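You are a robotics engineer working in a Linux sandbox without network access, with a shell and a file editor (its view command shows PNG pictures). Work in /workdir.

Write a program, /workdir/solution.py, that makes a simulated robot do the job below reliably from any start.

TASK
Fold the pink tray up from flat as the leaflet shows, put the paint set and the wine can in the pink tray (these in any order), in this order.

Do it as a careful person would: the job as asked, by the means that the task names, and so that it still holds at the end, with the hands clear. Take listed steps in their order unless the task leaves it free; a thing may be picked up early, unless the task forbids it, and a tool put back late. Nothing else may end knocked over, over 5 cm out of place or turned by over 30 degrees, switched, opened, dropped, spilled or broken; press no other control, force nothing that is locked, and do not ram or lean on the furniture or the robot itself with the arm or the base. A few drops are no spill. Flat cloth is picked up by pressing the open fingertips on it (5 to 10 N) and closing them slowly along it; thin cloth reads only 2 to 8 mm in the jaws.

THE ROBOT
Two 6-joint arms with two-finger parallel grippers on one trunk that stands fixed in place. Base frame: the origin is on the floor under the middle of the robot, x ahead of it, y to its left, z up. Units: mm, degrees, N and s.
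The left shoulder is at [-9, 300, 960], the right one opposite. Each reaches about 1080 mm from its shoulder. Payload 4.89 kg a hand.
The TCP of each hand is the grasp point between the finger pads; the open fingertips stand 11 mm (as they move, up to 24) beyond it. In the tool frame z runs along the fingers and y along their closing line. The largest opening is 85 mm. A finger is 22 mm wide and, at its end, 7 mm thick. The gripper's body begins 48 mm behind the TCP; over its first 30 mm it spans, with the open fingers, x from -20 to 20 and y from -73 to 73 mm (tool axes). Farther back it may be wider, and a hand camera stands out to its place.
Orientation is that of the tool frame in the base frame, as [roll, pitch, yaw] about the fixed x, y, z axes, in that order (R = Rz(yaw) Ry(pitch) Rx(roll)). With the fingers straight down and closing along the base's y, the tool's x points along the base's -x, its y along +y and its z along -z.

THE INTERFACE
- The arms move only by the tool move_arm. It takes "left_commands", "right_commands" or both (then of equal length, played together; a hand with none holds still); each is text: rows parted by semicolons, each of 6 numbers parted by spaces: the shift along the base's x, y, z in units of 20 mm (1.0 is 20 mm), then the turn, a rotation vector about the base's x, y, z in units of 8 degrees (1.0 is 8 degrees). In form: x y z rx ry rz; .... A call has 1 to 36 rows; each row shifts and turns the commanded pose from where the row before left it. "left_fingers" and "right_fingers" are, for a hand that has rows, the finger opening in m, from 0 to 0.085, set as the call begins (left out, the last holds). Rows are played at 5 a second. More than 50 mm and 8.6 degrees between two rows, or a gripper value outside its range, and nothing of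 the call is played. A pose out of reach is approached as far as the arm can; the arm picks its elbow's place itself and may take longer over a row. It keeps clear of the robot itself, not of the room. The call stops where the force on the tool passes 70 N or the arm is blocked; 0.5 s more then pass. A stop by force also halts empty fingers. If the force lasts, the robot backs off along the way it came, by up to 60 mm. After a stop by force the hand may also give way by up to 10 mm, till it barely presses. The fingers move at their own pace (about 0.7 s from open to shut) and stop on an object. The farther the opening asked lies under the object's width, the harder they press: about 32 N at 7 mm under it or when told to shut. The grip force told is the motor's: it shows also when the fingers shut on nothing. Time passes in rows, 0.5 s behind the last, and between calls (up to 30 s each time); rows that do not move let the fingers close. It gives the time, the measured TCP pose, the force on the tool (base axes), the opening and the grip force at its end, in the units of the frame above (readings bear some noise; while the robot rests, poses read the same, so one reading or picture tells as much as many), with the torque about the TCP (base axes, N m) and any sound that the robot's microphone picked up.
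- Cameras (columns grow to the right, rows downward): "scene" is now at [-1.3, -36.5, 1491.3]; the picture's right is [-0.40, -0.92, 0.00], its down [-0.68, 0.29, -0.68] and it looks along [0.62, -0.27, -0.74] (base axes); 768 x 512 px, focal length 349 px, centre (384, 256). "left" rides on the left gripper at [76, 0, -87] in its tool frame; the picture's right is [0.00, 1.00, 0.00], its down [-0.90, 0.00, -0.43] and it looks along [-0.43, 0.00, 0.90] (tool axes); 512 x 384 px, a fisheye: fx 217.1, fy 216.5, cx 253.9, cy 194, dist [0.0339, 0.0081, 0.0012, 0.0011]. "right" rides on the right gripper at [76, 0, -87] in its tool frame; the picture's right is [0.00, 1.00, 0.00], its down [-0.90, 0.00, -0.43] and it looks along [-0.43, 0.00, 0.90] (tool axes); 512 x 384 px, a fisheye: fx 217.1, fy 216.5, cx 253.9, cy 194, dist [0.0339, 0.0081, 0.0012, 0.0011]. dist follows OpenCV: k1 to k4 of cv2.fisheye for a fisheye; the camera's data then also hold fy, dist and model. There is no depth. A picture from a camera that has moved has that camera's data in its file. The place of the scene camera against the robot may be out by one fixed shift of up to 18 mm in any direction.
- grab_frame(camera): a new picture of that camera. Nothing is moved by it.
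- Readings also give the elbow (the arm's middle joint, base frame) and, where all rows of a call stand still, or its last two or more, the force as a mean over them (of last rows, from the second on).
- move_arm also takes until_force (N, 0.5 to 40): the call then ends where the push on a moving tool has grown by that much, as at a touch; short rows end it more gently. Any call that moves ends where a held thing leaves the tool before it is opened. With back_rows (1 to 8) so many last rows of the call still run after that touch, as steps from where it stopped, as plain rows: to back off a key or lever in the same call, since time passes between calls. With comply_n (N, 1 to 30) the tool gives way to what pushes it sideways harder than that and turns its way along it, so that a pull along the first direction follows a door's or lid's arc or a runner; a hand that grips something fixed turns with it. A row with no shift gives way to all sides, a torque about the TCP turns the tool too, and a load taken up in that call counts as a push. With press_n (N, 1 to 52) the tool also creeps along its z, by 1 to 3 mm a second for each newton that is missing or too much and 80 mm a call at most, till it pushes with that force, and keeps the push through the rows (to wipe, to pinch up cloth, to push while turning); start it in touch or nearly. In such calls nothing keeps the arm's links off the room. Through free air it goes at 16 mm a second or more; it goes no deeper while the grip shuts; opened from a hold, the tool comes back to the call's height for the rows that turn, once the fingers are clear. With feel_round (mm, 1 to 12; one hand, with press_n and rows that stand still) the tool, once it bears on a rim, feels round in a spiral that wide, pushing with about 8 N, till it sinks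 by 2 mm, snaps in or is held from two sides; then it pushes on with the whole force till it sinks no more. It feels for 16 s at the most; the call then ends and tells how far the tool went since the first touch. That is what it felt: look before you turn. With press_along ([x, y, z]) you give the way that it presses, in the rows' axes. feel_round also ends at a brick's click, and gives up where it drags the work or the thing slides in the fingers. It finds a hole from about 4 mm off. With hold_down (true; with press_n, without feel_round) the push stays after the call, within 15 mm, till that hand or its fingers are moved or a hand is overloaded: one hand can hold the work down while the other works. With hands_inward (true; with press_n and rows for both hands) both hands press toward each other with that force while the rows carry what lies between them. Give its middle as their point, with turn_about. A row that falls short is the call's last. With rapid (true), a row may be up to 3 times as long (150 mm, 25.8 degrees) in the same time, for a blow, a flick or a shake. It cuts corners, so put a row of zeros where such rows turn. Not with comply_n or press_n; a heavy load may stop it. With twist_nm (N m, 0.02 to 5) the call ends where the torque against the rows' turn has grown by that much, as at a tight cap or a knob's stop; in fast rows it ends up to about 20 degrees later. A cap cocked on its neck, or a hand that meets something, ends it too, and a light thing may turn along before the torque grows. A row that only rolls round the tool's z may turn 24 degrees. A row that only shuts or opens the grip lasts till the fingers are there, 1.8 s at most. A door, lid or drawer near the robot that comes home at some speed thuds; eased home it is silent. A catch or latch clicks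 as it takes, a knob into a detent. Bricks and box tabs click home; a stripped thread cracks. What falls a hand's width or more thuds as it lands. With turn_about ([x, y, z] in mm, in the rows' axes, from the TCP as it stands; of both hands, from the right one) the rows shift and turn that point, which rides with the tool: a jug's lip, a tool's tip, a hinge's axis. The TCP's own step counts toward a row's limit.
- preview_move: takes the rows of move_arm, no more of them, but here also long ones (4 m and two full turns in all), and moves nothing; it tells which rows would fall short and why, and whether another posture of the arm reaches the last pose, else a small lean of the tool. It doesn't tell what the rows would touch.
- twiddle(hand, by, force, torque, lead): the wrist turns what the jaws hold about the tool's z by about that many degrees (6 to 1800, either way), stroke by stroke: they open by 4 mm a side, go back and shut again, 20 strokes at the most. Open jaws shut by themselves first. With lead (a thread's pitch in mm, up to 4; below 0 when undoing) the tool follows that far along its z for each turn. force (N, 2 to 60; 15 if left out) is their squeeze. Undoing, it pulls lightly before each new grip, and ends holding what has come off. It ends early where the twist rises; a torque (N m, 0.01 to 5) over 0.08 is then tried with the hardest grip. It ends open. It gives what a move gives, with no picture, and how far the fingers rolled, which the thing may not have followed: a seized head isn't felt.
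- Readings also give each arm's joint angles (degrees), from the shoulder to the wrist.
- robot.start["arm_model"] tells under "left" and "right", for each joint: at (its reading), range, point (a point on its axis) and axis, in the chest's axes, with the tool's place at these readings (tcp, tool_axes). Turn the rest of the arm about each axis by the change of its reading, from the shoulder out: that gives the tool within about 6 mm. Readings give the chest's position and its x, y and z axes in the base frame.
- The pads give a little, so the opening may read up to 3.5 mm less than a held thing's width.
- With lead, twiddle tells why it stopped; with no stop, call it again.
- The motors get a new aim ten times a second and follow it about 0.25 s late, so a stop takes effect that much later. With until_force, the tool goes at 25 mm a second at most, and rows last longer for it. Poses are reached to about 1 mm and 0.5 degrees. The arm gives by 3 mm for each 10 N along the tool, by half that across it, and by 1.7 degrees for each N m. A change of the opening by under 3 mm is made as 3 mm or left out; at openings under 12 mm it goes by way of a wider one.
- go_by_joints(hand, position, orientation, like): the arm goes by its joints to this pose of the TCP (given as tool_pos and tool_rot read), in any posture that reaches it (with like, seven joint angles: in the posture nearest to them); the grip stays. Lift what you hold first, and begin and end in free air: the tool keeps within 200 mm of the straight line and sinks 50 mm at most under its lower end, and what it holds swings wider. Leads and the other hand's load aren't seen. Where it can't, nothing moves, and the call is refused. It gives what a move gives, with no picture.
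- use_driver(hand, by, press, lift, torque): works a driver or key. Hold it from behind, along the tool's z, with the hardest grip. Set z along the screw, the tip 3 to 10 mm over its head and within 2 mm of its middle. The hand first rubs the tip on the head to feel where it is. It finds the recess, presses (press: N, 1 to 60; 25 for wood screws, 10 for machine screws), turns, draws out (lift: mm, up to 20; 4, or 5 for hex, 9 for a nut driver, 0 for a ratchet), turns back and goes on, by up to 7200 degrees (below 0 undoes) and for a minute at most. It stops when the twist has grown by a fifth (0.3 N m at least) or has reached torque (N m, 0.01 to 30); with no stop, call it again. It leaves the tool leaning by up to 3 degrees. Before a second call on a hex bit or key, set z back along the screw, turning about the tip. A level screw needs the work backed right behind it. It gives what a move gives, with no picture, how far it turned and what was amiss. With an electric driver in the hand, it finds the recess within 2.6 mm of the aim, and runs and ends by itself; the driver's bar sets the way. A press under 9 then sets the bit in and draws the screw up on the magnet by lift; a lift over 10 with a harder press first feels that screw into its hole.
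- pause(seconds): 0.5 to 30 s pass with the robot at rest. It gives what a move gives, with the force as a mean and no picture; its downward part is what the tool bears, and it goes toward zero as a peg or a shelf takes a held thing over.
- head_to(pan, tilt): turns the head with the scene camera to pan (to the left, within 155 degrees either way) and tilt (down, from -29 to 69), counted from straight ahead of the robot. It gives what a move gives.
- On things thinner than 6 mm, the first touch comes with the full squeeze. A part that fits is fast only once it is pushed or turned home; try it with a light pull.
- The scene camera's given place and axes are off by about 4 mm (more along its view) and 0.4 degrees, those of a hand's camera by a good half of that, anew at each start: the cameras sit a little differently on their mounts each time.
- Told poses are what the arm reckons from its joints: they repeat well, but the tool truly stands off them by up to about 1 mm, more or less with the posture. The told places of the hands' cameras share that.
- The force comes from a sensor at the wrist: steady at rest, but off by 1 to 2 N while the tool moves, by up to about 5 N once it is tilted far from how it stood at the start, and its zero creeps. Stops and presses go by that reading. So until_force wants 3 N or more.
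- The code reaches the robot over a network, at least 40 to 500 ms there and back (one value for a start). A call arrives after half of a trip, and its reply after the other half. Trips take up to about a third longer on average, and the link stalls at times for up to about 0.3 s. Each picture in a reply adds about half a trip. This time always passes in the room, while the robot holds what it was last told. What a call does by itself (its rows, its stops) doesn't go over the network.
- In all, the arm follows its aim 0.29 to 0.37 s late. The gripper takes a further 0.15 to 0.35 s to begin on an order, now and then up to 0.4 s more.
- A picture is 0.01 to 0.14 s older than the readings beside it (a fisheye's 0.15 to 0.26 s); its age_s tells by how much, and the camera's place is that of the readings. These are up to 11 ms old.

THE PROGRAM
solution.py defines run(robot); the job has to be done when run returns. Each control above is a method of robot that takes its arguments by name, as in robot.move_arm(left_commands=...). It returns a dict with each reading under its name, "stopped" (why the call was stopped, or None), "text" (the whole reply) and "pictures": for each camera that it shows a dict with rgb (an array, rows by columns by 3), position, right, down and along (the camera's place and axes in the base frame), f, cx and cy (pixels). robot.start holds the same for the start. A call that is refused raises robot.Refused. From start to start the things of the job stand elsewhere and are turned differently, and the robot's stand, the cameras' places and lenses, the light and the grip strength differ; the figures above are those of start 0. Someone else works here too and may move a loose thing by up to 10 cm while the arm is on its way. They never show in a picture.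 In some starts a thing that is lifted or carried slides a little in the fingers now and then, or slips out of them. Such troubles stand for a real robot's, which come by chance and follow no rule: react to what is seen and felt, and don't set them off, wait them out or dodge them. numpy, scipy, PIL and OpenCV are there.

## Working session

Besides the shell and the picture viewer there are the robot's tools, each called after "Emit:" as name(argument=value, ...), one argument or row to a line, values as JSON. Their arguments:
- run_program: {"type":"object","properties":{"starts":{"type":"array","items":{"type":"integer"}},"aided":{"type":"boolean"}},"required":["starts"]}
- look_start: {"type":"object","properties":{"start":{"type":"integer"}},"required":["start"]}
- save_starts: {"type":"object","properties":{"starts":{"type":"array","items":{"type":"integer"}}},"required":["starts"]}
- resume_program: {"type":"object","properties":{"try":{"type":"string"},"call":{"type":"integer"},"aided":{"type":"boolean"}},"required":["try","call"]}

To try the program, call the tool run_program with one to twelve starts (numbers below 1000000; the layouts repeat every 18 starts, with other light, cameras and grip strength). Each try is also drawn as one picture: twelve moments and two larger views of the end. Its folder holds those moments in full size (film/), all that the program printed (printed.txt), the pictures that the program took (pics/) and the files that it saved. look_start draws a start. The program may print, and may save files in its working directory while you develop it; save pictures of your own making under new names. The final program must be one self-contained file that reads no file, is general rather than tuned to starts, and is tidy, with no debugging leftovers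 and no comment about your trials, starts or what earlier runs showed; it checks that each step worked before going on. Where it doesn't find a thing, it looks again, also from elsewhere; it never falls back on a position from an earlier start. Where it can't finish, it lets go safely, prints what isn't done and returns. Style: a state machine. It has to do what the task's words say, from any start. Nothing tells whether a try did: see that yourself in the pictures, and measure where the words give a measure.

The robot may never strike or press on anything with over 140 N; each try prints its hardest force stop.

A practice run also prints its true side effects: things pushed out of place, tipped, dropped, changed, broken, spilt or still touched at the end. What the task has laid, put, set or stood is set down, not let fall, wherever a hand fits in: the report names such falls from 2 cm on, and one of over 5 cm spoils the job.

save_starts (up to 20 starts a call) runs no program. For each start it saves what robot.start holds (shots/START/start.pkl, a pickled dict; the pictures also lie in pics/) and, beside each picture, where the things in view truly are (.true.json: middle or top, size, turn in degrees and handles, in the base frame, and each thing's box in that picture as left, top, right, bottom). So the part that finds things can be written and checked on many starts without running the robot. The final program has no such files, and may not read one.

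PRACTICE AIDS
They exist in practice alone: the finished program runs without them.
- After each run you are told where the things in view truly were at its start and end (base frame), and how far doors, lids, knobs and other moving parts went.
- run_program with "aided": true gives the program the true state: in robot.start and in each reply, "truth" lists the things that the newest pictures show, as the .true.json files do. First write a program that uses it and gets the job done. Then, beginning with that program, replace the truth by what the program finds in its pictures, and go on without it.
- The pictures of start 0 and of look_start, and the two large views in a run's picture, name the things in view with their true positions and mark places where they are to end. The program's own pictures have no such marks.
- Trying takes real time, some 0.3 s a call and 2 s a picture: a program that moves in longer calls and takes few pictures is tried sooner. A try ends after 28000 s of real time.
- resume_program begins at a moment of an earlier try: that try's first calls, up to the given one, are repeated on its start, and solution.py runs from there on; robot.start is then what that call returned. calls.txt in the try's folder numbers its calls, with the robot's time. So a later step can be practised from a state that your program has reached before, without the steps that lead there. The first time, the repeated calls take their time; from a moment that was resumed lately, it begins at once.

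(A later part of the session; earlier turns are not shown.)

```bash
cd /workdir && cat src/c_tray.py src/d_things.py
```

```text
# ---------------------------------------------------------------------------------- the tray

BASE_U, BASE_V = 110.7, 71.0      # the base's half length and half width, to its creases
WALL_U, WALL_HEIGHT = 108.3, 52.3
OUTER, STRIP, INNER = 52.2, 4.8, 51.3    # the three panels of an end wall
MID_CARD = 0.75
BLANK_RADIUS = 230.0

X_AT, Y_AT, Z_AT, YAW = range(4)
PLACE = [X_AT, Y_AT, YAW]
WALL = {-1: 4, 1: 5}
EAR = {(-1, -1): 6, (-1, 1): 7, (1, -1): 8, (1, 1): 9}
END = {-1: [10, 11, 12], 1: [13, 14, 15]}


def rectangle(length, half_width):
    return [(0, -half_width), (length, -half_width), (length, half_width), (0, half_width)]


EAR_SHAPE = [(0, 2), (67.7, 2), (67.7, 34), (43.7, 49), (0, 50.7)]
END_SHAPES = [rectangle(OUTER, 71.5), rectangle(STRIP, 69),
              [(0, -69), (INNER, -67), (INNER, 67), (0, 69)]]
SIDE_SHAPES = [rectangle(WALL_HEIGHT, WALL_U), EAR_SHAPE, EAR_SHAPE, *END_SHAPES]
PANEL_SHAPES = [rectangle(2 * BASE_U, BASE_V)] + 2 * SIDE_SHAPES
COARSE_PANELS = [along_outline(shape, 30) for shape in PANEL_SHAPES]
FINE_PANELS = [along_outline(shape, 6) for shape in PANEL_SHAPES]


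class Tray:
    """The card as hinged panels: where its base lies and how far each crease is folded.

    Its axis u runs along the base, v across it; the state is indexed by the tables above.
    """

    def __init__(self, state):
        self.state = np.array(state, float)
        self.middle = self.state[:3]
        self.u = level(self.state[YAW])
        self.v = left_of(self.u)

    @classmethod
    def flat(cls, middle, yaw):
        return cls([*middle, yaw] + [0] * 12)

    def changed(self, indices, values):
        state = self.state.copy()
        state[indices] = values
        return Tray(state)

    def moved(self, middle, turn=0.0):
        return self.changed(PLACE, [*middle[:2], self.state[YAW] + turn])

    def direction(self, u, v, z):
        return u * self.u + v * self.v + z * Z

    def point(self, u, v, z):
        return self.middle + self.direction(u, v, z)

    def outlines(self, shapes=COARSE_PANELS):
        """The outlines of all panels, in the base frame."""
        frames = [(self.point(-BASE_U, 0, MID_CARD), self.u, self.v)]
        for side in SIDES:
            angle = self.state[WALL[side]]
            hinge = self.point(0, side * BASE_V, MID_CARD)
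            up = self.direction(0, side * cos(angle), sin(angle))
            inward = self.direction(0, -side * sin(angle), cos(angle))
            frames.append((hinge, up, self.u))
            for end in SIDES:
                ear = self.state[EAR[end, side]]
                frames.append((hinge + end * WALL_U * self.u,
                               end * cos(ear) * self.u + sin(ear) * inward, up))
            hinge = self.point(side * BASE_U, 0, MID_CARD)
            for angle, length in zip(np.cumsum(self.state[END[side]]), (OUTER, STRIP, INNER)):
                onward = self.direction(side * cos(angle), 0, sin(angle))
                frames.append((hinge, onward, self.v))
                hinge = hinge + length * onward
        return [origin + shape @ [a, b] for shape, (origin, a, b) in zip(shapes, frames)]

    def overlap(self, view):
        """How many more pink pixels than others the model covers."""
        return float(view.vote[view.silhouette(self.outlines()) > 0].sum())


def search_tray(view, guess, reach, turns):
    """The best place for the guessed shape within a reach, and its score (1 is a full match)."""
    step, half = 5, 270
    area, patch = Grid(guess.middle, reach + half, step), Grid(guess.middle, half, step)
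    votes = view.at(view.vote, area.points)
    pixels = view.project(patch.points)
    best = (-1.0, guess)
    for turn in turns:
        tray = guess.moved(guess.middle, turn)
        inside = np.zeros(pixels.shape[:2], np.uint8)
        for outline in tray.outlines():
            fall = (view.place[2] - tray.middle[2]) / (view.place[2] - outline[:, 2:])
            shadow = view.place + (outline - view.place) * fall
            cv2.fillPoly(inside, [np.round(patch.cells(shadow)).astype(np.int32)], 1)
        around = cv2.dilate(inside, np.ones((9, 9), np.uint8)) - inside
        template = np.float32(inside / inside.sum() - around / around.sum()) / 2
        _, score, _, (column, row) = cv2.minMaxLoc(cv2.matchTemplate(votes, template, cv2.TM_CCORR))
        if score > best[0]:
            best = (score, tray.moved(area.points[row + half // step, column + half // step]))
    return best


def scan_creases(view, tray, creases):
    """Try each of these creases over its whole range, in case it is far from the guess."""
    for crease in creases:
        margin = 0.004 * view.silhouette(tray.outlines()).sum()
        options = [tray.changed(crease, angle) for angle in range(-48, 105, 8)]
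        scores = [option.overlap(view) for option in options]
        if max(scores) > tray.overlap(view) + margin:
            tray = options[int(np.argmax(scores))]
    return tray


def match_edges(view, tray, reach):
    """Pair the points of the model's silhouette with the nearest border of the pink.

    Gives the points' numbers, the border's pixels, its normals and the count of points in view.
    """
    outlines = tray.outlines(FINE_PANELS)
    pixels = [view.project(outline) for outline in outlines]
    tangents = np.vstack([np.roll(p, -1, 0) - np.roll(p, 1, 0) for p in pixels])
    pixels = np.vstack(pixels)
    normals = tangents[:, ::-1] * [1, -1] / (np.linalg.norm(tangents, axis=1, keepdims=True) + 1e-9)

    def profile(image, offsets, scale=1):
        spots = pixels[:, None] + np.asarray(offsets)[:, None] * normals[:, None]
        return sample(image, (spots + 0.5) * scale - 0.5)

    mask = view.silhouette(outlines, 3)
    sides = profile(mask, [-1.2, 1.2], 3)
    normals *= np.where(sides[:, :1] > sides[:, 1:], 1, -1)
    rim = (profile(mask, [-1.2], 3)[:, 0] > 0.9) & (profile(mask, [1.2, 4], 3).max(1) < 0.1)
    rim &= profile(~view.dark, [-4, 0, 4]).min(1) > 0.9

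    offsets = np.arange(-reach, reach + 0.1, 0.5)
    inside = sum(profile(view.pink, offsets - d) for d in (0.5, 1.5, 2.5)) / 3
    outside = sum(profile(view.pink, offsets + d) for d in (0.5, 1.5, 2.5)) / 3
    drop = (inside - outside) * (profile(~view.dark, offsets + 3) > 0.9)
    peak = (drop - 0.3 * np.abs(offsets) / reach).argmax(1)
    weights = np.maximum(drop, 0) ** 4 * (np.abs(offsets - offsets[peak, None]) <= 2)
    shift = (weights * offsets).sum(1) / (weights.sum(1) + 1e-9)
    found = np.flatnonzero(rim & (drop[np.arange(len(peak)), peak] > 0.4))
    return found, (pixels + shift[:, None] * normals)[found], normals[found], int(rim.sum())


def fit_tray(views, guess, free, mount=None):
    """Fit the free parts of the tray's state to the views, and a mount that they share if given.

    Gives the tray and the share of its visible silhouette that lies on a pink border.
    """
    count = len(free)
    slack = [30.0 if index < YAW else 15.0 for index in free] + [0.5]
    prior = np.r_[guess.state[free], 0.0]
    values = prior.copy()
    if mount is not None:
        slack += [2.5] * 3 + [0.25] * 3 if views[0].fisheye else [10.0] * 3 + [0.4] * 3
        prior, values = np.r_[prior, np.zeros(6)], np.r_[values, mount]

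    def apply(values):
        if mount is not None:
            mount[:] = values[count + 1:]
        return guess.changed(free, values[:count])

    def misses(values):
        points = np.vstack(apply(values).outlines(FINE_PANELS))
        return np.concatenate([((view.project(points[found]) - border) * normals).sum(1) + values[count]
                               for view, (found, border, normals, _) in zip(views, matches)])

    def residuals(values):
        return np.r_[misses(values), 2 * (values - prior) / slack]

    for reach in (14, 8, 4, 3):
        matches = [match_edges(view, apply(values), reach) for view in views]
        if sum(len(match[0]) for match in matches) < 30:
            return guess, 0.0
        values = least_squares(residuals, values, loss="soft_l1", f_scale=reach / 5,
                               x_scale=slack, max_nfev=8).x
    good = (np.abs(misses(values)) < 1.5).sum()
    return apply(values), good / sum(match[3] for match in matches)


def find_blank(view):
    """The flat blank anywhere before the robot, on a table of any usual height, or None."""
    score, tray = max((search_tray(view, Tray.flat([700, -100, height], 0), 500, range(-90, 90, 6))
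                       for height in range(620, 901, 70)), key=lambda found: found[0])
    if score < 0.45:
        return None
    tray, match = fit_tray([view], tray, PLACE + [Z_AT])
    tray, match = fit_tray([view], tray, PLACE + [Z_AT])
    return tray if match > 0.6 else None


# ---------------------------------------------------------------------------------- the table

PAINT_SIZE = (102.0, 35.0, 36.0)
CAN_RADIUS, CAN_HEIGHT = 26.5, 95.0
LEAFLET_SIZE = (420.0, 153.0, 265.0)    # its length, how far it leans back, and its height


class Line:
    """A level line through a point; its left side is the one that offset counts as positive."""

    def __init__(self, point, direction):
        self.point = point
        self.direction = direction
        self.along = level(direction)
        self.left = left_of(self.along)

    def offset(self, points):
        return (points - self.point) @ self.left

    def at(self, along, left):
        return self.point + along * self.along + left * self.left


def find_line(views, middle, directions, offsets, length, shifts):
    """The straight colour step in the table's plane that all views agree on, and its strength.

    It is a length long, lies an offset to the left of the middle and a shift along itself.
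    """
    grid = Grid(middle, 700, 2)
    maps = []
    for view in views:
        usable = (~view.dark) & (cv2.dilate(view.pink, np.ones((5, 5))) < 0.5)
        maps.append(view.at(np.dstack([np.log(view.rgb + 10), usable]), grid.points))
    window = int(length / 10)
    along = np.arange(shifts[0] - length / 2, shifts[1] + length / 2 + 1, 10)

    def strongest(direction, across):
        line = Line(middle, direction)
        cells = grid.cells(line.at(along[None, :, None], across[:, None, None]))
        scores = []
        for image in maps:
            near, far = (sample(image, cells + side * 3.5 * line.left[:2] / grid.step) for side in SIDES)
            seen = np.minimum(near[..., 3], far[..., 3]) > 0.99
            change = (far - near)[..., :3]
            change = 3 * change - 2 * change.mean(2, keepdims=True)
            change *= np.minimum(1, 0.3 / (np.linalg.norm(change, axis=2, keepdims=True) + 1e-9))
            total = np.cumsum(np.dstack([change * seen[..., None], seen]), 1)
            total = total[:, window:] - total[:, :-window]
            scores.append(np.linalg.norm(total[..., :3], axis=2) / (0.6 * total[..., 3] + 0.4 * window))
        score = cv2.GaussianBlur(np.prod(scores, 0) ** (1 / len(scores)), (1, 5), 0)
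        row, column = np.unravel_index(score.argmax(), score.shape)
        return score[row, column], direction, across[row], along[column] + length / 2

    _, direction, offset, _ = max(strongest(d, np.arange(*offsets, 2.0)) for d in directions)
    score, direction, offset, shift = max(strongest(direction + d, offset + np.arange(-12, 12.0))
                                          for d in np.arange(-1, 1.1, 0.25))
    return Line(Line(middle, direction).at(shift, offset), direction), score


def find_table_edge(views, middle):
    """The table's edge to the right of the tray, or None."""
    edge, strength = find_line(views, middle, range(-65, 46), (-420, -30), 800, (0, 0))
    return edge if strength > 0.07 else None


def find_leaflet(views, middle, edge):
    """The foot of the leaflet, which leans back to the left of the tray, or None."""
    directions = edge.direction + np.arange(-35, 36)
    foot, strength = find_line(views, middle, directions, (100, 480), LEAFLET_SIZE[0], (-330, 330))
    return foot if strength > 0.1 else None


def leaflet_face(foot):
    """Points all over the leaflet's face."""
    length, depth, height = LEAFLET_SIZE
    return np.array([foot.at(along, rise * depth) + rise * height * Z
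                     for along in np.linspace(-length / 2, length / 2, 29)
                     for rise in np.linspace(0, 1, 20)])


def find_paint_set(view, near, reach):
    """The paint set's foot and long axis, by the red, yellow and blue dots on its top, or None."""
    grid = Grid(near + PAINT_SIZE[2] * Z, reach + 40, 2 if reach > 200 else 1)
    picture = cv2.GaussianBlur(view.at(view.rgb, grid.points), (0, 0), 3 / grid.step)
    red, green, blue = np.moveaxis(picture, 2, 0)
    dots = {-23.3: red - np.maximum(green, blue), 0: np.minimum(red, green) - blue,
            23.3: blue - np.maximum(red, green)}
    for place, colour in dots.items():
        around = cv2.blur(colour, (int(24 / grid.step),) * 2)
        dots[place] = np.maximum(np.minimum(colour, 2 * (colour - around)), 0)
    brightness = picture.min(2)

    def shifted(image, vector):
        matrix = np.float32([[1, 0, -vector[0] / grid.step], [0, 1, -vector[1] / grid.step]])
        return cv2.warpAffine(image, matrix, image.shape[::-1])

    best = (0.0, None, None)
    for direction in range(0, 360, 3):
        axis = level(direction)
        score = np.cbrt(math.prod(shifted(colour, place * axis) for place, colour in dots.items()))
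        _, peak, _, (column, row) = cv2.minMaxLoc(score)
        if peak < 14:
            continue
        for row, column in zip(*np.nonzero((score == cv2.dilate(score, np.ones((7, 7)))) & (score > 14))):
            top = grid.points[row, column] + 7.5 * left_of(axis)
            blank = [top + a * axis + b * left_of(axis) for a in (-42, 42) for b in (-10, 0, 10)]
            white = sample(brightness, grid.cells([blank])).mean() / 255
            rank = white ** 4 * score[row, column] ** 0.5
            if rank > best[0]:
                best = (rank, top - PAINT_SIZE[2] * Z, direction)
    return best[1:] if best[0] else None


def wine_red(view):
    red, green, blue = np.moveaxis(cv2.GaussianBlur(view.rgb, (0, 0), 0.6) + 5, 2, 0)
    colour = np.log(red / green) - 1.5 * np.maximum(0, np.log(green / blue) - 0.15)
    return np.clip((colour - 0.2) / 0.45, 0, 1) * np.clip((red - green) / 15, 0, 1)


def find_can(view, near, reach):
    """The foot of the standing can, by the dark red band round its lower part, or None."""
    red = wine_red(view)
    coarse = Grid(near + 21 * Z, reach + 30, 3)
    count, _, sizes, middles = cv2.connectedComponentsWithStats(np.uint8(view.at(red, coarse.points) > 0.4))
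    best = (0.33, None)
    for size, (column, row) in zip(sizes[1:, cv2.CC_STAT_AREA], middles[1:]):
        if not 15 < size < 900:
            continue
        spot = coarse.points[int(row), int(column)] - 21 * Z
        facing = bearing(view.place - spot)

        def ring(radius, heights, angles):
            return [radius * level(facing + a) + h * Z for a in angles for h in heights]

        front = range(-60, 61, 15)
        parts = [(1.0, ring(CAN_RADIUS, (17.5, 21, 24.5), front)),
                 (-0.7, ring(CAN_RADIUS, (12.5, 9), front)),
                 (-0.5, ring(CAN_RADIUS + 5, (18, 24, 30), (-90, 90))),
                 (-0.5, ring(CAN_RADIUS, (62, 70), front))]
        feet = Grid(spot - 15 * level(facing), 30, 1).points.reshape(-1, 1, 3)
        score = sum(weight * view.at(red, feet + points).mean(1) for weight, points in parts)
        if score.max() > best[0]:
            best = (score.max(), feet[score > score.max() - 0.03].mean(0)[0])
    return best[1]


def can_top_shows(view, foot):
    """Whether the bare metal top of a can that stands about here shows against the pink."""
    red, green, _ = np.moveaxis(view.rgb + 10, 2, 0)
    tops = Grid(foot + CAN_HEIGHT * Z, 22, 2).points.reshape(-1, 1, 3)
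    ring = np.array([level(angle) for angle in range(0, 360, 10)])
    inside, outside = (view.at(np.log(red / green), tops + radius * ring) for radius in (18, 31))
    return np.percentile(outside - inside, 25, axis=1).max() > 0.12
```

```bash
cd /workdir && cat src/e_arm.py
```

```text
# ---------------------------------------------------------------------------------- the arms

UPPER_ARM, FOREARM, WRIST, HAND, ARM_OFFSET = 425.0, 392.0, 100.0, 242.0, 134.0
CAMERA_OUT = 76.0       # how far the hand camera stands out along the tool's x
OPEN, SHUT = 85.0, 0.0


def tip_length(gap):
    """How far the fingertips stand beyond the TCP at this opening."""
    return float(np.interp(gap, [0, 20, 40, 60, 85], [24, 23.3, 21.3, 17.8, 11]))


def pointing(axis, camera_side):
    """The orientation with the fingers along an axis and the camera toward a side."""
    z = unit(axis)
    x = unit(camera_side - z * (camera_side @ z))
    return np.column_stack([x, np.cross(z, x), z])


def tilted(direction, tilt):
    """Straight down, swung toward a level direction."""
    return sin(tilt) * direction - cos(tilt) * Z


def join_rotation(heading, lean):
    return turned(lean) @ pointing(-Z, -level(heading))


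def split_rotation(rotation, near):
    """An orientation as the heading of an upright tool, taken near a given one, and a lean."""
    axis = np.cross(-Z, rotation[:, 2])
    lean = axis / (norm(axis) + 1e-12) * math.degrees(math.atan2(norm(axis), -rotation[2, 2]))
    return near + wrap(bearing(turned(-lean) @ -rotation[:, 0]) - near), lean


def fingertips_on(point, normal, rotation):
    """The pose at which the shut fingertips rest against the card's face at this point."""
    across, closing, along = rotation.T @ normal
    bulk = 11 * abs(across) + 5.8 * abs(closing) + 1.2 * (along + math.hypot(closing, along))
    return point + (MID_CARD + bulk) * normal - tip_length(SHUT) * rotation[:, 2], rotation


class Link:
    """The robot, with its latest readings and counts of its calls and of the clicks it has heard."""

    def __init__(self, robot):
        self.robot = robot
        self.readings = dict(robot.start)
        self.calls = self.clicks = 0

    def call(self, control, **arguments):
        self.calls += 1
        try:
            reply = getattr(self.robot, control)(**arguments)
        except self.robot.Refused as refusal:
            raise Trouble(f"{control} was refused: {refusal}") from refusal
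        self.readings.update(reply)
        self.clicks += str(reply.get("heard", "")).count("click")
        return reply

    def view(self, camera, mount):
        return View(self.call("grab_frame", camera=camera)["pictures"][camera], mount)

    def wait(self, seconds):
        self.call("pause", seconds=seconds)


class Arm:
    """One arm. A way is a list of poses, each a position and an orientation (None keeps it)."""

    def __init__(self, link, name):
        self.link, self.name = link, name
        self.side = 1 if name == "left" else -1
        start = link.robot.start
        self.base = np.add(start["chest position"], start["arm_model"][name]["point"][0])
        self.aim = (self.position, self.rotation)
        self.mount = np.zeros(6)
        self.carrying = False

    def reading(self, key):
        return self.link.readings[f"{self.name}_{key}"]

    @property
    def position(self):
        return np.array(self.reading("tool_pos"), float)

    @property
    def rotation(self):
        return Rotation.from_euler("xyz", self.reading("tool_rot"), degrees=True).as_matrix()

    @property
    def gap(self):
        return self.reading("finger_gap")

    def view(self):
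        return self.link.view(self.name, self.mount)

    def azimuth(self, position, axis=-Z):
        """The bearing of the arm's plane for a tool at this place."""
        wrist = position - HAND * axis - self.base
        return bearing(wrist) + self.side * math.degrees(math.asin(min(1, ARM_OFFSET / norm(wrist[:2]))))

    def posture(self, position, axis):
        """How far the arm must stretch for a pose, and its limbs as (end, end, radius)."""
        ahead = level(self.azimuth(position, axis))
        inward = -self.side * left_of(ahead)
        hand = position - HAND * axis
        wrist = hand + WRIST * unit(np.cross(left_of(ahead), axis)) - ARM_OFFSET * inward
        span = wrist - self.base
        stretch = norm(span)
        bend = min(1, (UPPER_ARM ** 2 + stretch ** 2 - FOREARM ** 2) / (2 * UPPER_ARM * stretch))
        rise = math.degrees(math.atan2(span[2], span @ ahead) + math.acos(bend))
        elbow = self.base + UPPER_ARM * (cos(rise) * ahead + sin(rise) * Z)
        return stretch, [(elbow + 7 * inward, wrist + 7 * inward, 60),
                         (elbow + 27 * inward, elbow + 147 * inward, 60),
                         (wrist - 13 * inward, wrist + 127 * inward, 40),
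                         (hand, position - 60 * axis, 42)]

    def stretch(self, position, axis=-Z):
        return self.posture(position, axis)[0]

    def room(self, position, axis, points):
        """The least gap between the arm's limbs and these points."""
        gaps = [math.inf]
        for first, last, radius in self.posture(position, axis)[1] if len(points) else []:
            share = np.clip((points - first) @ (last - first) / norm(last - first) ** 2, 0, 1)
            gaps.append(np.linalg.norm(points - first - np.outer(share, last - first), axis=1).min() - radius)
        return min(gaps)

    def within_reach(self, position, axis=-Z):
        """This position, drawn in toward the arm's base as far as it takes to reach it with ease."""
        inward = level(bearing(self.base - position))
        for _ in range(60):
            if self.stretch(position, axis) < 795:
                break
            position = position + 10 * inward
        return position

    def twist(self, position, rotation):
        """How far the wrist is rolled from the middle of its range at this pose."""
        azimuth = self.azimuth(position, rotation[:, 2])
        return split_rotation(rotation, azimuth)[0] - azimuth

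    def easiest(self, position, axis, camera_line):
        """Of the two orientations with the camera on this line, the one with less wrist roll."""
        return min((pointing(axis, side * camera_line) for side in SIDES),
                   key=lambda rotation: abs(self.twist(position, rotation)))

    def play(self, poses, gap=None, **options):
        """Go through the poses, one a row. Gives why the arm stopped early, or None."""
        restarts = 0
        while poses:
            part = poses[:36]
            rows = [np.r_[(to[0] - start[0]) / 20, turn_between(start[1], to[1]) / 8]
                    for start, to in zip([self.aim] + part, part)]
            orders = {f"{self.name}_commands": "; ".join(" ".join(f"{v:.4f}" for v in row) for row in rows)}
            if gap is not None:
                orders[f"{self.name}_fingers"] = gap / 1000
            stop = self.link.call("move_arm", **orders, **options)["stopped"]
            self.aim = part[-1]
            if stop or "press_n" in options:
                self.aim = (self.position, self.aim[1])
                self.settle(1.7)
            if not stop:
                poses = poses[36:]
            elif "held thing" in stop and not self.carrying and restarts < 3:
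                row = re.search(r"row (\d+)", stop)
                row = int(row.group(1)) if row else 1
                poses = self.steps([poses[row - 1]], 30, 7) + poses[row:]
                restarts += 1
            else:
                return stop
        return None

    def settle(self, degrees=0.7):
        """Take the measured pose for the commanded one where they clearly differ."""
        position, rotation = self.aim
        self.aim = (self.position if norm(self.position - position) > 1 else position,
                    self.rotation if norm(turn_between(rotation, self.rotation)) > degrees else rotation)

    def steps(self, way, millimetres, degrees):
        poses, (position, rotation) = [], self.aim
        for target, orientation in way:
            turn = np.zeros(3) if orientation is None else turn_between(rotation, orientation)
            count = max(1, math.ceil(max(norm(target - position) / millimetres, norm(turn) / degrees) - 1e-6))
            poses += [(position + (target - position) * share, turned(turn * share) @ rotation)
                      for share in np.arange(1, count + 1) / count]
            position, rotation = poses[-1]
        return poses

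    def move(self, way, speed=100, gap=None, **options):
        """Follow a way exactly, at a speed in mm/s."""
        stop = self.play(self.steps(way, speed / 5, 8.4), gap, **options)
        if stop:
            raise Trouble(f"the {self.name} hand {stop}")

    def probe(self, target, force, speed=25):
        """Go gently toward a position. Tells whether the hand met something on the way."""
        stop = self.play(self.steps([(target, None)], speed / 5, 8.4), until_force=force)
        if stop and "as much as was asked" not in stop:
            raise Trouble(f"the {self.name} hand {stop}")
        return bool(stop)

    def grip(self, gap):
        self.play([self.aim], gap)

    def fly(self, way, gap=None):
        """Go quickly through free air, rolling the wrist the way round that its range allows."""
        joints = self.reading("joint angles")
        position, rotation = self.aim
        heading, lean = split_rotation(rotation, self.side * (joints[6] - joints[0]))
        poses = []
        for target, orientation in way:
            to_heading, to_lean = heading, lean
            if orientation is not None:
                to_heading, to_lean = split_rotation(orientation, self.azimuth(target, orientation[:, 2]))
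            angle = math.hypot(to_heading - heading, norm(to_lean - lean))
            count = max(1, math.ceil(max(norm(target - position) / 70, angle / 14)))
            poses += [(position + (target - position) * share,
                       join_rotation(heading + (to_heading - heading) * share, lean + (to_lean - lean) * share))
                      for share in [*np.arange(1, count + 1) / count, 1]]
            position, heading, lean = target, to_heading, to_lean
        stop = self.play(poses + poses[-1:], gap, rapid=True)
        short = norm(self.position - position) > 25 or norm(turn_between(self.rotation, poses[-1][1])) > 4
        self.settle()
        if stop or short:
            raise Trouble(f"the {self.name} hand {stop or 'did not get to its place'}")

    def rise_to(self, height):
        """The way straight up to at least this height."""
        position, rotation = self.aim
        return [(self.within_reach(position + max(0, height - position[2]) * Z, rotation[:, 2]), None)]
```

```bash
cd /workdir && cat src/f_job.py
```

```text
# ---------------------------------------------------------------------------------- the job

class State(enum.Enum):
    SURVEY = "find the blank and the table's edge"
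    SLIDE = "slide the blank to the table's edge"
    WALLS = "fold up the long walls"
    EARS = "fold in the ears"
    END_WALLS = "fold over the end walls and click their tabs home"
    SET_BACK = "set the tray back on the table"
    PAINT_SET = "put the paint set in the tray"
    WINE_CAN = "put the wine can in the tray"
    CHECK = "check the loaded tray"
    DONE = "nothing"


MOST_VISITS = 12            # to any one state
WALL_UP, EAR_IN = 82.0, 55.0    # least angles at which these creases count as folded
INSET = 62.0                # of the tray's middle from the table's edge, for folding
SLIDING_RADIUS = 140.0      # the mean arm of the friction under the flat blank
SPRUNG_END = (50.0, 58.0, 33.0)     # the creases of an end wall that has not latched
PAINT_BERTH, CAN_BERTH = 32.0, -50.0    # from the tray's middle toward the table's edge
CAN_GRIP = 73.0             # the height at which the can is held


class Job:
    """The state machine. Each state looks, does one thing and names the state to follow."""

    def __init__(self, robot):
        self.link = Link(robot)
        self.left, self.right = Arm(self.link, "left"), Arm(self.link, "right")
        self.scene_mount = np.zeros(6)
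        self.top_view = None
        self.looked_at_call = None
        self.tray = self.edge = self.leaflet = self.paint_set = self.can = None
        self.in_doubt = []                      # creases worked on since the last look
        self.folds = collections.Counter()      # how often each crease has been worked on
        self.latched = set()
        self.can_was_put = False

    def run(self):
        handlers = {State.SURVEY: self.survey, State.SLIDE: self.slide, State.WALLS: self.walls,
                    State.EARS: self.ears, State.END_WALLS: self.end_walls,
                    State.SET_BACK: self.set_back, State.PAINT_SET: self.load_paint_set,
                    State.WINE_CAN: self.load_can, State.CHECK: self.check}
        state, visits = State.SURVEY, collections.Counter()
        while state is not State.DONE and visits[state] < MOST_VISITS:
            visits[state] += 1
            try:
                state = handlers[state]()
            except Trouble as trouble:
                print(f"While trying to {state.value}: {trouble}.")
                self.clear_hands()
        self.clear_hands()
        states = list(State)
        undone = [step.value for step in states[states.index(state):-1]]
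        print("Not done: " + "; ".join(undone) + "." if undone else "The tray is folded and loaded.")

    # ------------------------------------------------------------------ keeping the hands clear

    @property
    def table(self):
        return self.tray.middle[2]

    @property
    def outward(self):
        return -self.edge.left

    def park_left(self):
        arm = self.left
        place = arm.base + [420, -90, 130]
        if norm(arm.position - place) > 30:
            arm.fly(arm.rise_to(place[2] - 40) + [(place, pointing(-Z, Y))])

    def stand_by(self):
        """The right hand waits beside the table, where it still sees the tray."""
        place = self.tray.middle + 200 * self.outward + 170 * Z
        self.right.fly(self.right.rise_to(self.table + 130) + [(place, pointing(-Z, -self.edge.along))], OPEN)

    def clear_hands(self):
        """Set down what is carried, let go and withdraw both hands."""
        for arm in (self.right, self.left):
            steps = [self.park_left if arm is self.left else self.stand_by]
            if self.edge is None:
                steps = []
            elif arm.position[2] < self.table + 110 or arm.carrying:
                steps.insert(0, lambda arm=arm: self.let_go(arm))
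            for step in steps:
                try:
                    step()
                except Trouble as trouble:
                    print(f"While withdrawing: {trouble}.")

    def let_go(self, arm):
        if arm.carrying and arm.gap > 20:
            arm.probe(np.r_[arm.position[:2], self.table + 24], 4)
        arm.carrying = False
        if arm.gap > 1:
            arm.grip(min(OPEN, arm.gap + 24))
        arm.move([(arm.position - 70 * arm.rotation[:, 2], None)])

    # ------------------------------------------------------------------ looking

    def scene_view(self):
        return self.link.view("scene", self.scene_mount)

    def view_from_above(self, arm, point, height, camera_side):
        """A picture with the hand's camera over a point and the TCP at a height above it."""
        place = arm.within_reach(point + height * Z - (CAMERA_OUT - 20) * camera_side)
        arm.fly(arm.rise_to(self.table + 125) + [(place, pointing(-Z, camera_side))], OPEN)
        return arm.view()

    def loose_creases(self):
        """The creases whose angles the silhouette has to tell."""
        walls = [side for side in SIDES if self.folds[WALL[side]]]
        ends = [end for end in SIDES if end not in self.latched]
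        return ([WALL[side] for side in walls] + [EAR[end, side] for end in ends for side in walls]
                + [crease for end in ends if self.folds[END[end][0]] for crease in END[end]])

    def read_tray(self, view):
        """The tray as this view shows it, or None if the model does not fit."""
        loose = self.loose_creases()
        tray, match = fit_tray([view], scan_creases(view, self.tray, self.in_doubt), PLACE + loose)
        if match < 0.75:
            score, tray = search_tray(view, self.tray, 180, range(-45, 46, 5))
            tray, match = fit_tray([view], tray, PLACE)
            tray, match = fit_tray([view], scan_creases(view, tray, loose), PLACE + loose)
        return tray if match > 0.65 else None

    def look(self):
        """Measure the tray from above; where that fails, from higher up and with the head."""
        if self.looked_at_call == self.link.calls:
            return self.tray
        self.park_left()
        for height in (170, 170, 250, 170):
            before = self.tray
            side = self.right.easiest(before.middle, -Z, before.v)[:, 0]
            self.top_view = self.view_from_above(self.right, before.middle, height, side)
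            tray = self.read_tray(self.top_view)
            if tray is not None:
                self.tray, self.in_doubt = tray, []
                if height == 170 and norm(tray.middle - before.middle) < 40:
                    self.looked_at_call = self.link.calls
                    return tray
            elif height > 170:
                self.stand_by()
                self.tray = self.read_tray(self.scene_view()) or before
        raise Trouble("the tray is not to be seen")

    def spot_things(self, views, reach):
        """Note where the paint set and the can now are, as far as these views show them."""
        for view in views:
            near = self.paint_set[0] if self.paint_set else self.tray.middle
            found = find_paint_set(view, near, reach if self.paint_set else 650)
            if found:
                self.paint_set = found
                break
        for view in views:
            near = self.can if self.can is not None else self.tray.middle
            found = find_can(view, near, reach if self.can is not None else 550)
            if found is not None and self.edge.offset(found) > 0:
                self.can = found
                break

    def feel_table(self):
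        """The table's height, by a touch on the middle of the blank."""
        arm = self.right
        touch, _ = fingertips_on(self.tray.point(0, 0, MID_CARD), Z, arm.aim[1])
        arm.fly([(touch + 22 * Z, None)], SHUT)
        if not arm.probe(touch - 22 * Z, 4, speed=15):
            raise Trouble("the fingers found no table")
        return self.table + arm.position[2] - touch[2]

    def survey(self):
        """Find the blank, true up the cameras on it, and find what lies round it."""
        self.park_left()
        scene = self.scene_view()
        self.tray = find_blank(scene)
        for pan in (-20, 10, -45):
            if self.tray is None:
                self.right.fly([(self.right.base + [380, -150, 130], pointing(-Z, -X))])
                self.link.call("head_to", pan=pan, tilt=50)
                self.tray = find_blank(self.scene_view())
        if self.tray is None:
            raise Trouble("the blank is not to be seen")

        views = []
        for camera_side in (Y, -X, -Y):
            views.append(self.view_from_above(self.right, self.tray.middle, 220, camera_side))
            _, guess = search_tray(views[-1], self.tray, 150, range(-30, 31, 5))
            self.tray, _ = fit_tray(views[-1:], guess, PLACE + [Z_AT])
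        self.tray = self.tray.changed(Z_AT, self.feel_table())
        self.tray, match = fit_tray(views, self.tray, PLACE, self.right.mount)
        if match < 0.75:
            self.right.mount[:] = 0
            raise Trouble("the pictures of the blank do not agree")

        aside = self.tray.middle + [-120, -330, 240]
        self.right.fly(self.right.rise_to(self.table + 170) + [(aside, pointing(-Z, -X))], OPEN)
        scene = self.scene_view()
        fit_tray([scene], self.tray, [], self.scene_mount)
        self.edge = find_table_edge([scene, views[0]], self.tray.middle)
        if self.edge is None:
            raise Trouble("the table's edge is not to be seen")
        self.leaflet = find_leaflet([scene, views[2]], self.tray.middle, self.edge)
        self.spot_things([scene] + views, 150)
        return State.SLIDE

    # ------------------------------------------------------------------ moving the tray

    def obstacles(self):
        """Points on the table that the tray should keep away from."""
        points = [np.zeros((1, 3))]
        if self.leaflet:
            points.append(self.leaflet.at(np.linspace(-220, 220, 45)[:, None], -5))
        if self.can is not None:
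            points.append([self.can + (CAN_RADIUS + 12) * level(a) for a in range(0, 360, 15)])
        if self.paint_set:
            line = Line(*self.paint_set)
            points.append(along_outline([line.at(a * 51, b * 18) for a, b in
                                         ((1, 1), (1, -1), (-1, -1), (-1, 1))], 10))
        return np.vstack(points)[:, :2]

    def clearance(self, trays):
        """The least gap between the obstacles and the tray at these places; below 0 if they meet."""
        rim = (np.vstack(trays[0].outlines()) - trays[0].middle) @ np.c_[trays[0].u, trays[0].v]
        hull = cv2.convexHull(np.float32(rim))[:, 0]
        sides = np.roll(hull, -1, 0) - hull
        normals = np.c_[sides[:, 1], -sides[:, 0]] / np.linalg.norm(sides, axis=1, keepdims=True)
        limits = (normals * hull).sum(1)
        obstacles = self.obstacles()
        return min((((obstacles - tray.middle[:2]) @ np.c_[tray.u, tray.v][:2]) @ normals.T - limits).max(1).min()
                   for tray in trays)

    def awkwardness(self, middle):
        """A cost for folding at this place: the left hand should not have to lean far."""
        return (abs(self.edge.offset(middle) - INSET) * 0.6
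                + max(0, self.left.stretch(middle + 50 * self.edge.left + 40 * Z) - 790) * 0.15)

    def station(self):
        """The place at the edge with room for the tray to turn round."""
        here = (self.tray.middle - self.edge.point) @ self.edge.along
        obstacles = self.obstacles()

        def cost(middle):
            room = np.linalg.norm(obstacles - middle[:2], axis=1).min() - BLANK_RADIUS
            return self.awkwardness(middle) - min(room, 20) + 0.03 * norm(middle - self.tray.middle)

        best = min((self.edge.at(here + shift, inset) for shift in range(-160, 161, 5)
                    for inset in (46, 50, 54, 58, 62, 66)), key=cost)
        return np.r_[best[:2], self.table]

    def overhangs(self, direction, slant):
        """Whether the flap in this direction points over the table's edge, within a slant."""
        return direction @ self.outward > cos(slant) and 30 < self.edge.offset(self.tray.middle) < 76

    def plan_push(self):
        """The blank's places along the best push to the edge, and where on its rim to push."""
        tray = self.tray
        behind = tray.v * np.sign(tray.v @ self.edge.left)
        here = (tray.middle - self.edge.point) @ self.edge.along
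        station = self.station()
        plans = []
        for inset, shift, slant in itertools.product((54, 62), range(-120, 121, 10), (-16, -8, 0, 8, 16)):
            goal = np.r_[self.edge.at(here + shift, inset)[:2], self.table]
            turn = wrap(self.edge.direction + slant - tray.state[YAW], 180)
            start = turned(-turn / 2 * Z) @ (goal - tray.middle) / np.sinc(turn / 360)
            forward, sideways = max(5.0, start @ -behind), start @ left_of(-behind)
            contact = (SLIDING_RADIUS ** 2 * math.radians(turn) + (BASE_V + WALL_HEIGHT) * sideways) / -forward
            places = [tray.moved(tray.middle + turned(share * turn / 2 * Z) @ start * share
                                 * np.sinc(share * turn / 360), share * turn) for share in np.linspace(0, 1, 7)]
            cost = (self.awkwardness(goal) + 0.4 * abs(slant) + 0.04 * norm(goal - station)
                    + 60 * (sideways / forward) ** 2 + 300 * max(0, abs(sideways / forward) - 0.3)
                    + 0.05 * abs(contact) + max(0, abs(contact) - 85)
                    - min(self.clearance(places[1:]), 20))
            spot = (BASE_V + WALL_HEIGHT + 11) * behind + np.clip(contact, -95, 95) * left_of(-behind)
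            plans.append((cost, places, spot, behind))
        return min(plans, key=lambda plan: plan[0])[1:]

    def slide(self):
        """Push the blank by its far long edge, with both open fingertips, till a wall overhangs."""
        tray = self.look()
        if any(self.overhangs(side * tray.v, 25) for side in SIDES):
            return State.WALLS
        arm = self.right
        places, spot, behind = self.plan_push()
        rotation = pointing(-Z, -behind)
        start = tray.middle + spot + 7 * behind + tip_length(OPEN) * Z
        arm.fly([(start + 100 * Z, rotation), (start + 10 * Z, rotation)], OPEN)
        if not arm.probe(start - 12 * Z, 4, speed=15):
            raise Trouble("the fingers found no table")
        way = []
        for place in places:
            turn = turned((place.state[YAW] - tray.state[YAW]) * Z)
            way.append((np.r_[(place.middle + turn @ spot)[:2], arm.aim[0][2]], turn @ rotation))
        self.tray = self.tray.moved(places[-1].middle, places[-1].state[YAW] - tray.state[YAW])
        arm.move(way, speed=60, press_n=3)
        arm.move([(arm.position - 3 * arm.rotation[:, 0] + 12 * Z, None)])
        return State.SLIDE

    def carry_tray(self, goal, turns):
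        """Take a standing long wall and slide the tray to a goal, by the best of these turns.

        A turn that is too long for the wrist is made in part.
        """
        arm, tray = self.right, self.tray
        plans = []
        for side, facing, whole, part in itertools.product(SIDES, SIDES, turns, (1, 0.5)):
            if tray.state[WALL[side]] < 60:
                continue
            turn, grip = whole * part, tray.direction(0, side * (BASE_V + 1), 48)
            places = [tray] + [tray.moved(goal, turn * share)
                               for share in np.linspace(0, 1, int(abs(turn) / 8) + 2)]
            way = []
            for place in places:
                spin = turned((place.state[YAW] - tray.state[YAW]) * Z)
                way.append((place.middle + spin @ grip, spin @ pointing(-Z, facing * tray.u)))
            roll = np.abs(np.unwrap([arm.twist(*pose) for pose in way], period=360)).max()
            stretch = max(arm.stretch(position + 70 * Z) for position, _ in way[::4])
            cost = (0.02 * roll + 20 * max(0, roll - 166) + 5 * max(0, stretch - 800) + 100 * (1 - part)
                    + 0.05 * abs(whole) - min(self.clearance(places), 20))
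            plans.append((cost, way, places[-1]))
        if not plans:
            raise Trouble("no wall stands to take the tray by")
        _, way, end = min(plans, key=lambda plan: plan[0])

        position, rotation = way[0]
        arm.fly([(position + 90 * Z, rotation), (position + 34 * Z, rotation)], 40)
        if arm.probe(position, 5):
            raise Trouble("the fingers met the tray")
        arm.grip(SHUT)
        if not 0.6 < arm.gap < 6:
            raise Trouble("the fingers do not hold the wall")
        self.tray = end
        arm.move(way[1:])
        arm.grip(40)

    def present(self, direction):
        """Turn the tray at the station so that this direction of it points over the edge."""
        self.spot_things([self.top_view, self.scene_view()], 150)
        turn = wrap(bearing(self.outward) - bearing(direction))
        self.carry_tray(self.station(), [turn, turn - math.copysign(360, turn)] if abs(turn) > 150 else [turn])

    def set_back(self):
        """Slide the finished tray in until all of it stands on the table."""
        tray = self.look()
        inset = self.edge.offset(tray.middle)
        needed = BASE_U * abs(tray.u @ self.outward) + BASE_V * abs(tray.v @ self.outward) + 25
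        if inset > needed - 15:
            return State.PAINT_SET
        self.carry_tray(tray.middle + (needed - inset) * self.edge.left, [0])
        return State.SET_BACK

    # ------------------------------------------------------------------ folding

    def hold_down(self, point):
        """Press the base on the table with the left hand, and make sure it lay as last seen."""
        arm = self.left
        self.stand_by()
        away = level(bearing(point - arm.base))
        tilt = next((t for t in range(0, 36, 3) if arm.stretch(point + 90 * Z, tilted(away, t)) < 802), 36)
        rotation = pointing(tilted(away, tilt), self.edge.left)
        position, _ = fingertips_on(point + MID_CARD * Z, Z, rotation)
        above = arm.within_reach(position + 50 * self.edge.left + 280 * Z, rotation[:, 2])
        arm.fly([(above, rotation), (position + 60 * Z, rotation)], SHUT)
        if not arm.probe(position - 8 * Z, 4) or arm.position[2] > position[2] + 6:
            raise Trouble("the left hand did not find the tray's base")
        arm.move([arm.aim] * 4, press_n=25, hold_down=True, press_along=[0, 0, -1])
        seen, match = fit_tray([self.right.view()], self.tray, PLACE)
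        if match < 0.5 or norm(seen.middle - self.tray.middle) > 6 or norm(seen.u - self.tray.u) > sin(3):
            raise Trouble("the tray has moved")

    def release(self):
        self.right.fly(self.right.rise_to(self.table + 130))
        self.park_left()

    def worked_on(self, creases, angles):
        """Note what these creases should now read; the next look has the last word."""
        self.tray = self.tray.changed(creases, angles)
        self.folds.update(creases)
        self.in_doubt += creases

    def raise_flap(self, out, hinge, top, dwell):
        """Get the shut fingertips under an overhanging flap and swing it up round its crease."""
        arm, middle = self.right, self.tray.middle
        rotation = arm.easiest(middle + hinge * out, tilted(-out, 45), left_of(out))

        def tips(beyond, z):
            return middle + (hinge + beyond) * out + z * Z - tip_length(SHUT) * rotation[:, 2], rotation

        def arc(first, last):
            return [fingertips_on(middle + (hinge + 38 * cos(a)) * out + (MID_CARD + 38 * sin(a)) * Z,
                                  sin(a) * out - cos(a) * Z, rotation)
                    for a in np.linspace(first, last, int(abs(last - first) / 11) + 2)]

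        arm.fly([tips(118, 80), tips(103, -30)], SHUT)
        arm.move([tips(46, -32)] + arc(0, top), speed=70)
        self.link.wait(dwell)
        arm.move(arc(top, 0.53 * top) + [tips(60, 60), tips(80, 100)], speed=120)

    def walls(self):
        """Fold each long wall well past upright, since the card springs back."""
        tray = self.look()
        todo = [side for side in SIDES if tray.state[WALL[side]] < WALL_UP - 2 * self.folds[WALL[side]] + 2]
        if not todo:
            return State.EARS
        side = max(todo, key=lambda side: side * tray.v @ self.outward)
        if not self.overhangs(side * tray.v, 25):
            if max(tray.state[WALL[side]] for side in SIDES) < 60:
                return State.SLIDE
            self.present(side * tray.v)
            return State.WALLS
        self.hold_down(tray.point(0, -side * 18, 0))
        top = min(158 + 5 * self.folds[WALL[side]], 168)
        self.worked_on([WALL[side]] + [EAR[end, side] for end in SIDES], [86, -12, -12])
        self.raise_flap(side * tray.v, BASE_V, top, 3.5)
        self.release()
        return State.WALLS

    def fold_ear(self, end, side):
        """Sweep the upright shut fingers round the ear's crease, from outside to well inside."""
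        arm, tray = self.right, self.tray
        rotation = pointing(-Z, end * tray.u)
        hinge = tray.point(end * WALL_U, side * (BASE_V + 1.5), 10)

        def arc(first, last):
            return [fingertips_on(hinge + 38 * tray.direction(end * cos(a), -side * sin(a), 0),
                                  tray.direction(end * sin(a), side * cos(a), 0), rotation)
                    for a in np.linspace(first, last, int(abs(last - first) / 14) + 2)]

        sweep = arc(min(tray.state[EAR[end, side]], 0) - 28, 139)
        arm.fly([(sweep[0][0] + 80 * Z, rotation), (sweep[0][0] + 48 * Z, rotation)], SHUT)
        if arm.probe(sweep[0][0], 5):
            raise Trouble("the fingers came down on an ear")
        self.worked_on([EAR[end, side]], [85])
        arm.move(sweep[1:], speed=70)
        self.link.wait(3.5)
        back = arc(139, 62)
        arm.move(back + [(back[-1][0] + 70 * Z, None)], speed=120)

    def ears(self):
        tray = self.look()
        todo = [ear for ear, crease in EAR.items() if tray.state[crease] < EAR_IN]
        if not todo:
            return State.END_WALLS
        end = max((end for end, _ in todo), key=lambda end: end * tray.u @ self.outward)
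        if not self.overhangs(end * tray.u, 15):
            self.present(end * tray.u)
            return State.EARS
        self.hold_down(tray.point(-end * 52, 0, 0))
        for side in SIDES:
            if (end, side) in todo:
                self.fold_ear(end, side)
        self.release()
        return State.EARS

    def fork(self, out, reach, z, slope, gap):
        """The pose with the inner finger's tip at a reach and a height, the fingers at a slope."""
        up = cos(slope) * out + sin(slope) * Z
        across = sin(slope) * out - cos(slope) * Z
        tip = self.tray.middle + reach * out + z * Z
        camera_side = self.right.easiest(self.tray.middle, -Z, left_of(out))[:, 0]
        return tip + gap / 2 * across + tip_length(gap) * up, pointing(-up, camera_side)

    def crease_end(self, out):
        """Take the end flap between the fingers like a fork and bend it at the end wall's top."""
        arm = self.right

        def fork(reach, z, slope):
            return self.fork(out, reach, z, slope, 20)

        arm.fly([fork(205, 90, 45), fork(205, -8, 45)], OPEN)
        arm.move([fork(152, -8, 45), fork(152, 6, 45)], speed=90)
        arm.grip(20)
        arm.move([fork(152, 6, slope) for slope in np.linspace(52.5, 105, 8)])
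        self.link.wait(2)
        arm.move([fork(152, 8, slope) for slope in np.linspace(98, 70, 5)], gap=45)
        arm.fly([fork(175, 70, 70)])

    def roll_end(self, out):
        """Roll the flap over the ears with one finger, and pinch the doubled wall together."""
        arm = self.right

        def fork(reach, z, gap=40):
            return self.fork(out, reach, z, 90, gap)

        arm.fly([fork(168, 75)], 40)
        arm.move([fork(*spot) for spot in ((142, 76), (115, 77), (97, 69), (86, 57))], speed=40)
        arm.move([fork(*spot) for spot in ((78, 47), (81, 36), (86, 25))], speed=25)
        self.link.wait(1.5)
        arm.move([fork(92, 14)], speed=25)
        for reach, z, gap in ((95, 15, 26), (99, 15, 18), (102, 16, 12.5)):
            arm.move([fork(reach, z, gap)], speed=10, gap=gap)
        arm.grip(SHUT)
        arm.grip(25)
        arm.move([(arm.aim[0] + 55 * Z, None)])

    def press_tabs(self, out):
        """Press on the top of the doubled wall until both of its tabs have clicked."""
        arm = self.right
        self.right.grip(SHUT)
        for across, force in ((0, 6), (-38, 10), (38, 10)):
            top, rotation = self.fork(out, 108, 54, 90, SHUT)
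            top = top + across * left_of(out)
            arm.move([(top + 10 * Z, rotation)])
            met = arm.probe(top - 6 * Z, force, speed=10)
            arm.move([(top + 12 * Z, rotation)])
            if self.link.clicks >= 2 or not met:
                break

    def end_walls(self):
        tray = self.look()
        todo = [end for end in SIDES if end not in self.latched]
        if not todo:
            return State.SET_BACK
        if any(tray.state[EAR[end, side]] < EAR_IN for end in todo for side in SIDES):
            return State.EARS
        end = max(todo, key=lambda end: end * tray.u @ self.outward)
        out = end * tray.u
        if not self.overhangs(out, 15):
            self.present(out)
            return State.END_WALLS
        self.hold_down(tray.middle - 52 * out)
        self.link.clicks = 0
        fresh = not self.folds[END[end][0]]
        self.worked_on(END[end], SPRUNG_END)
        if fresh:
            self.crease_end(out)
            self.raise_flap(out, BASE_U, 89, 2)
        self.roll_end(out)
        self.press_tabs(out)
        if self.link.clicks >= 2:
            self.latched.add(end)
            self.tray = self.tray.changed(END[end] + [EAR[end, side] for side in SIDES], 90)
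            self.in_doubt = []
        self.release()
        return State.END_WALLS

    # ------------------------------------------------------------------ loading
```

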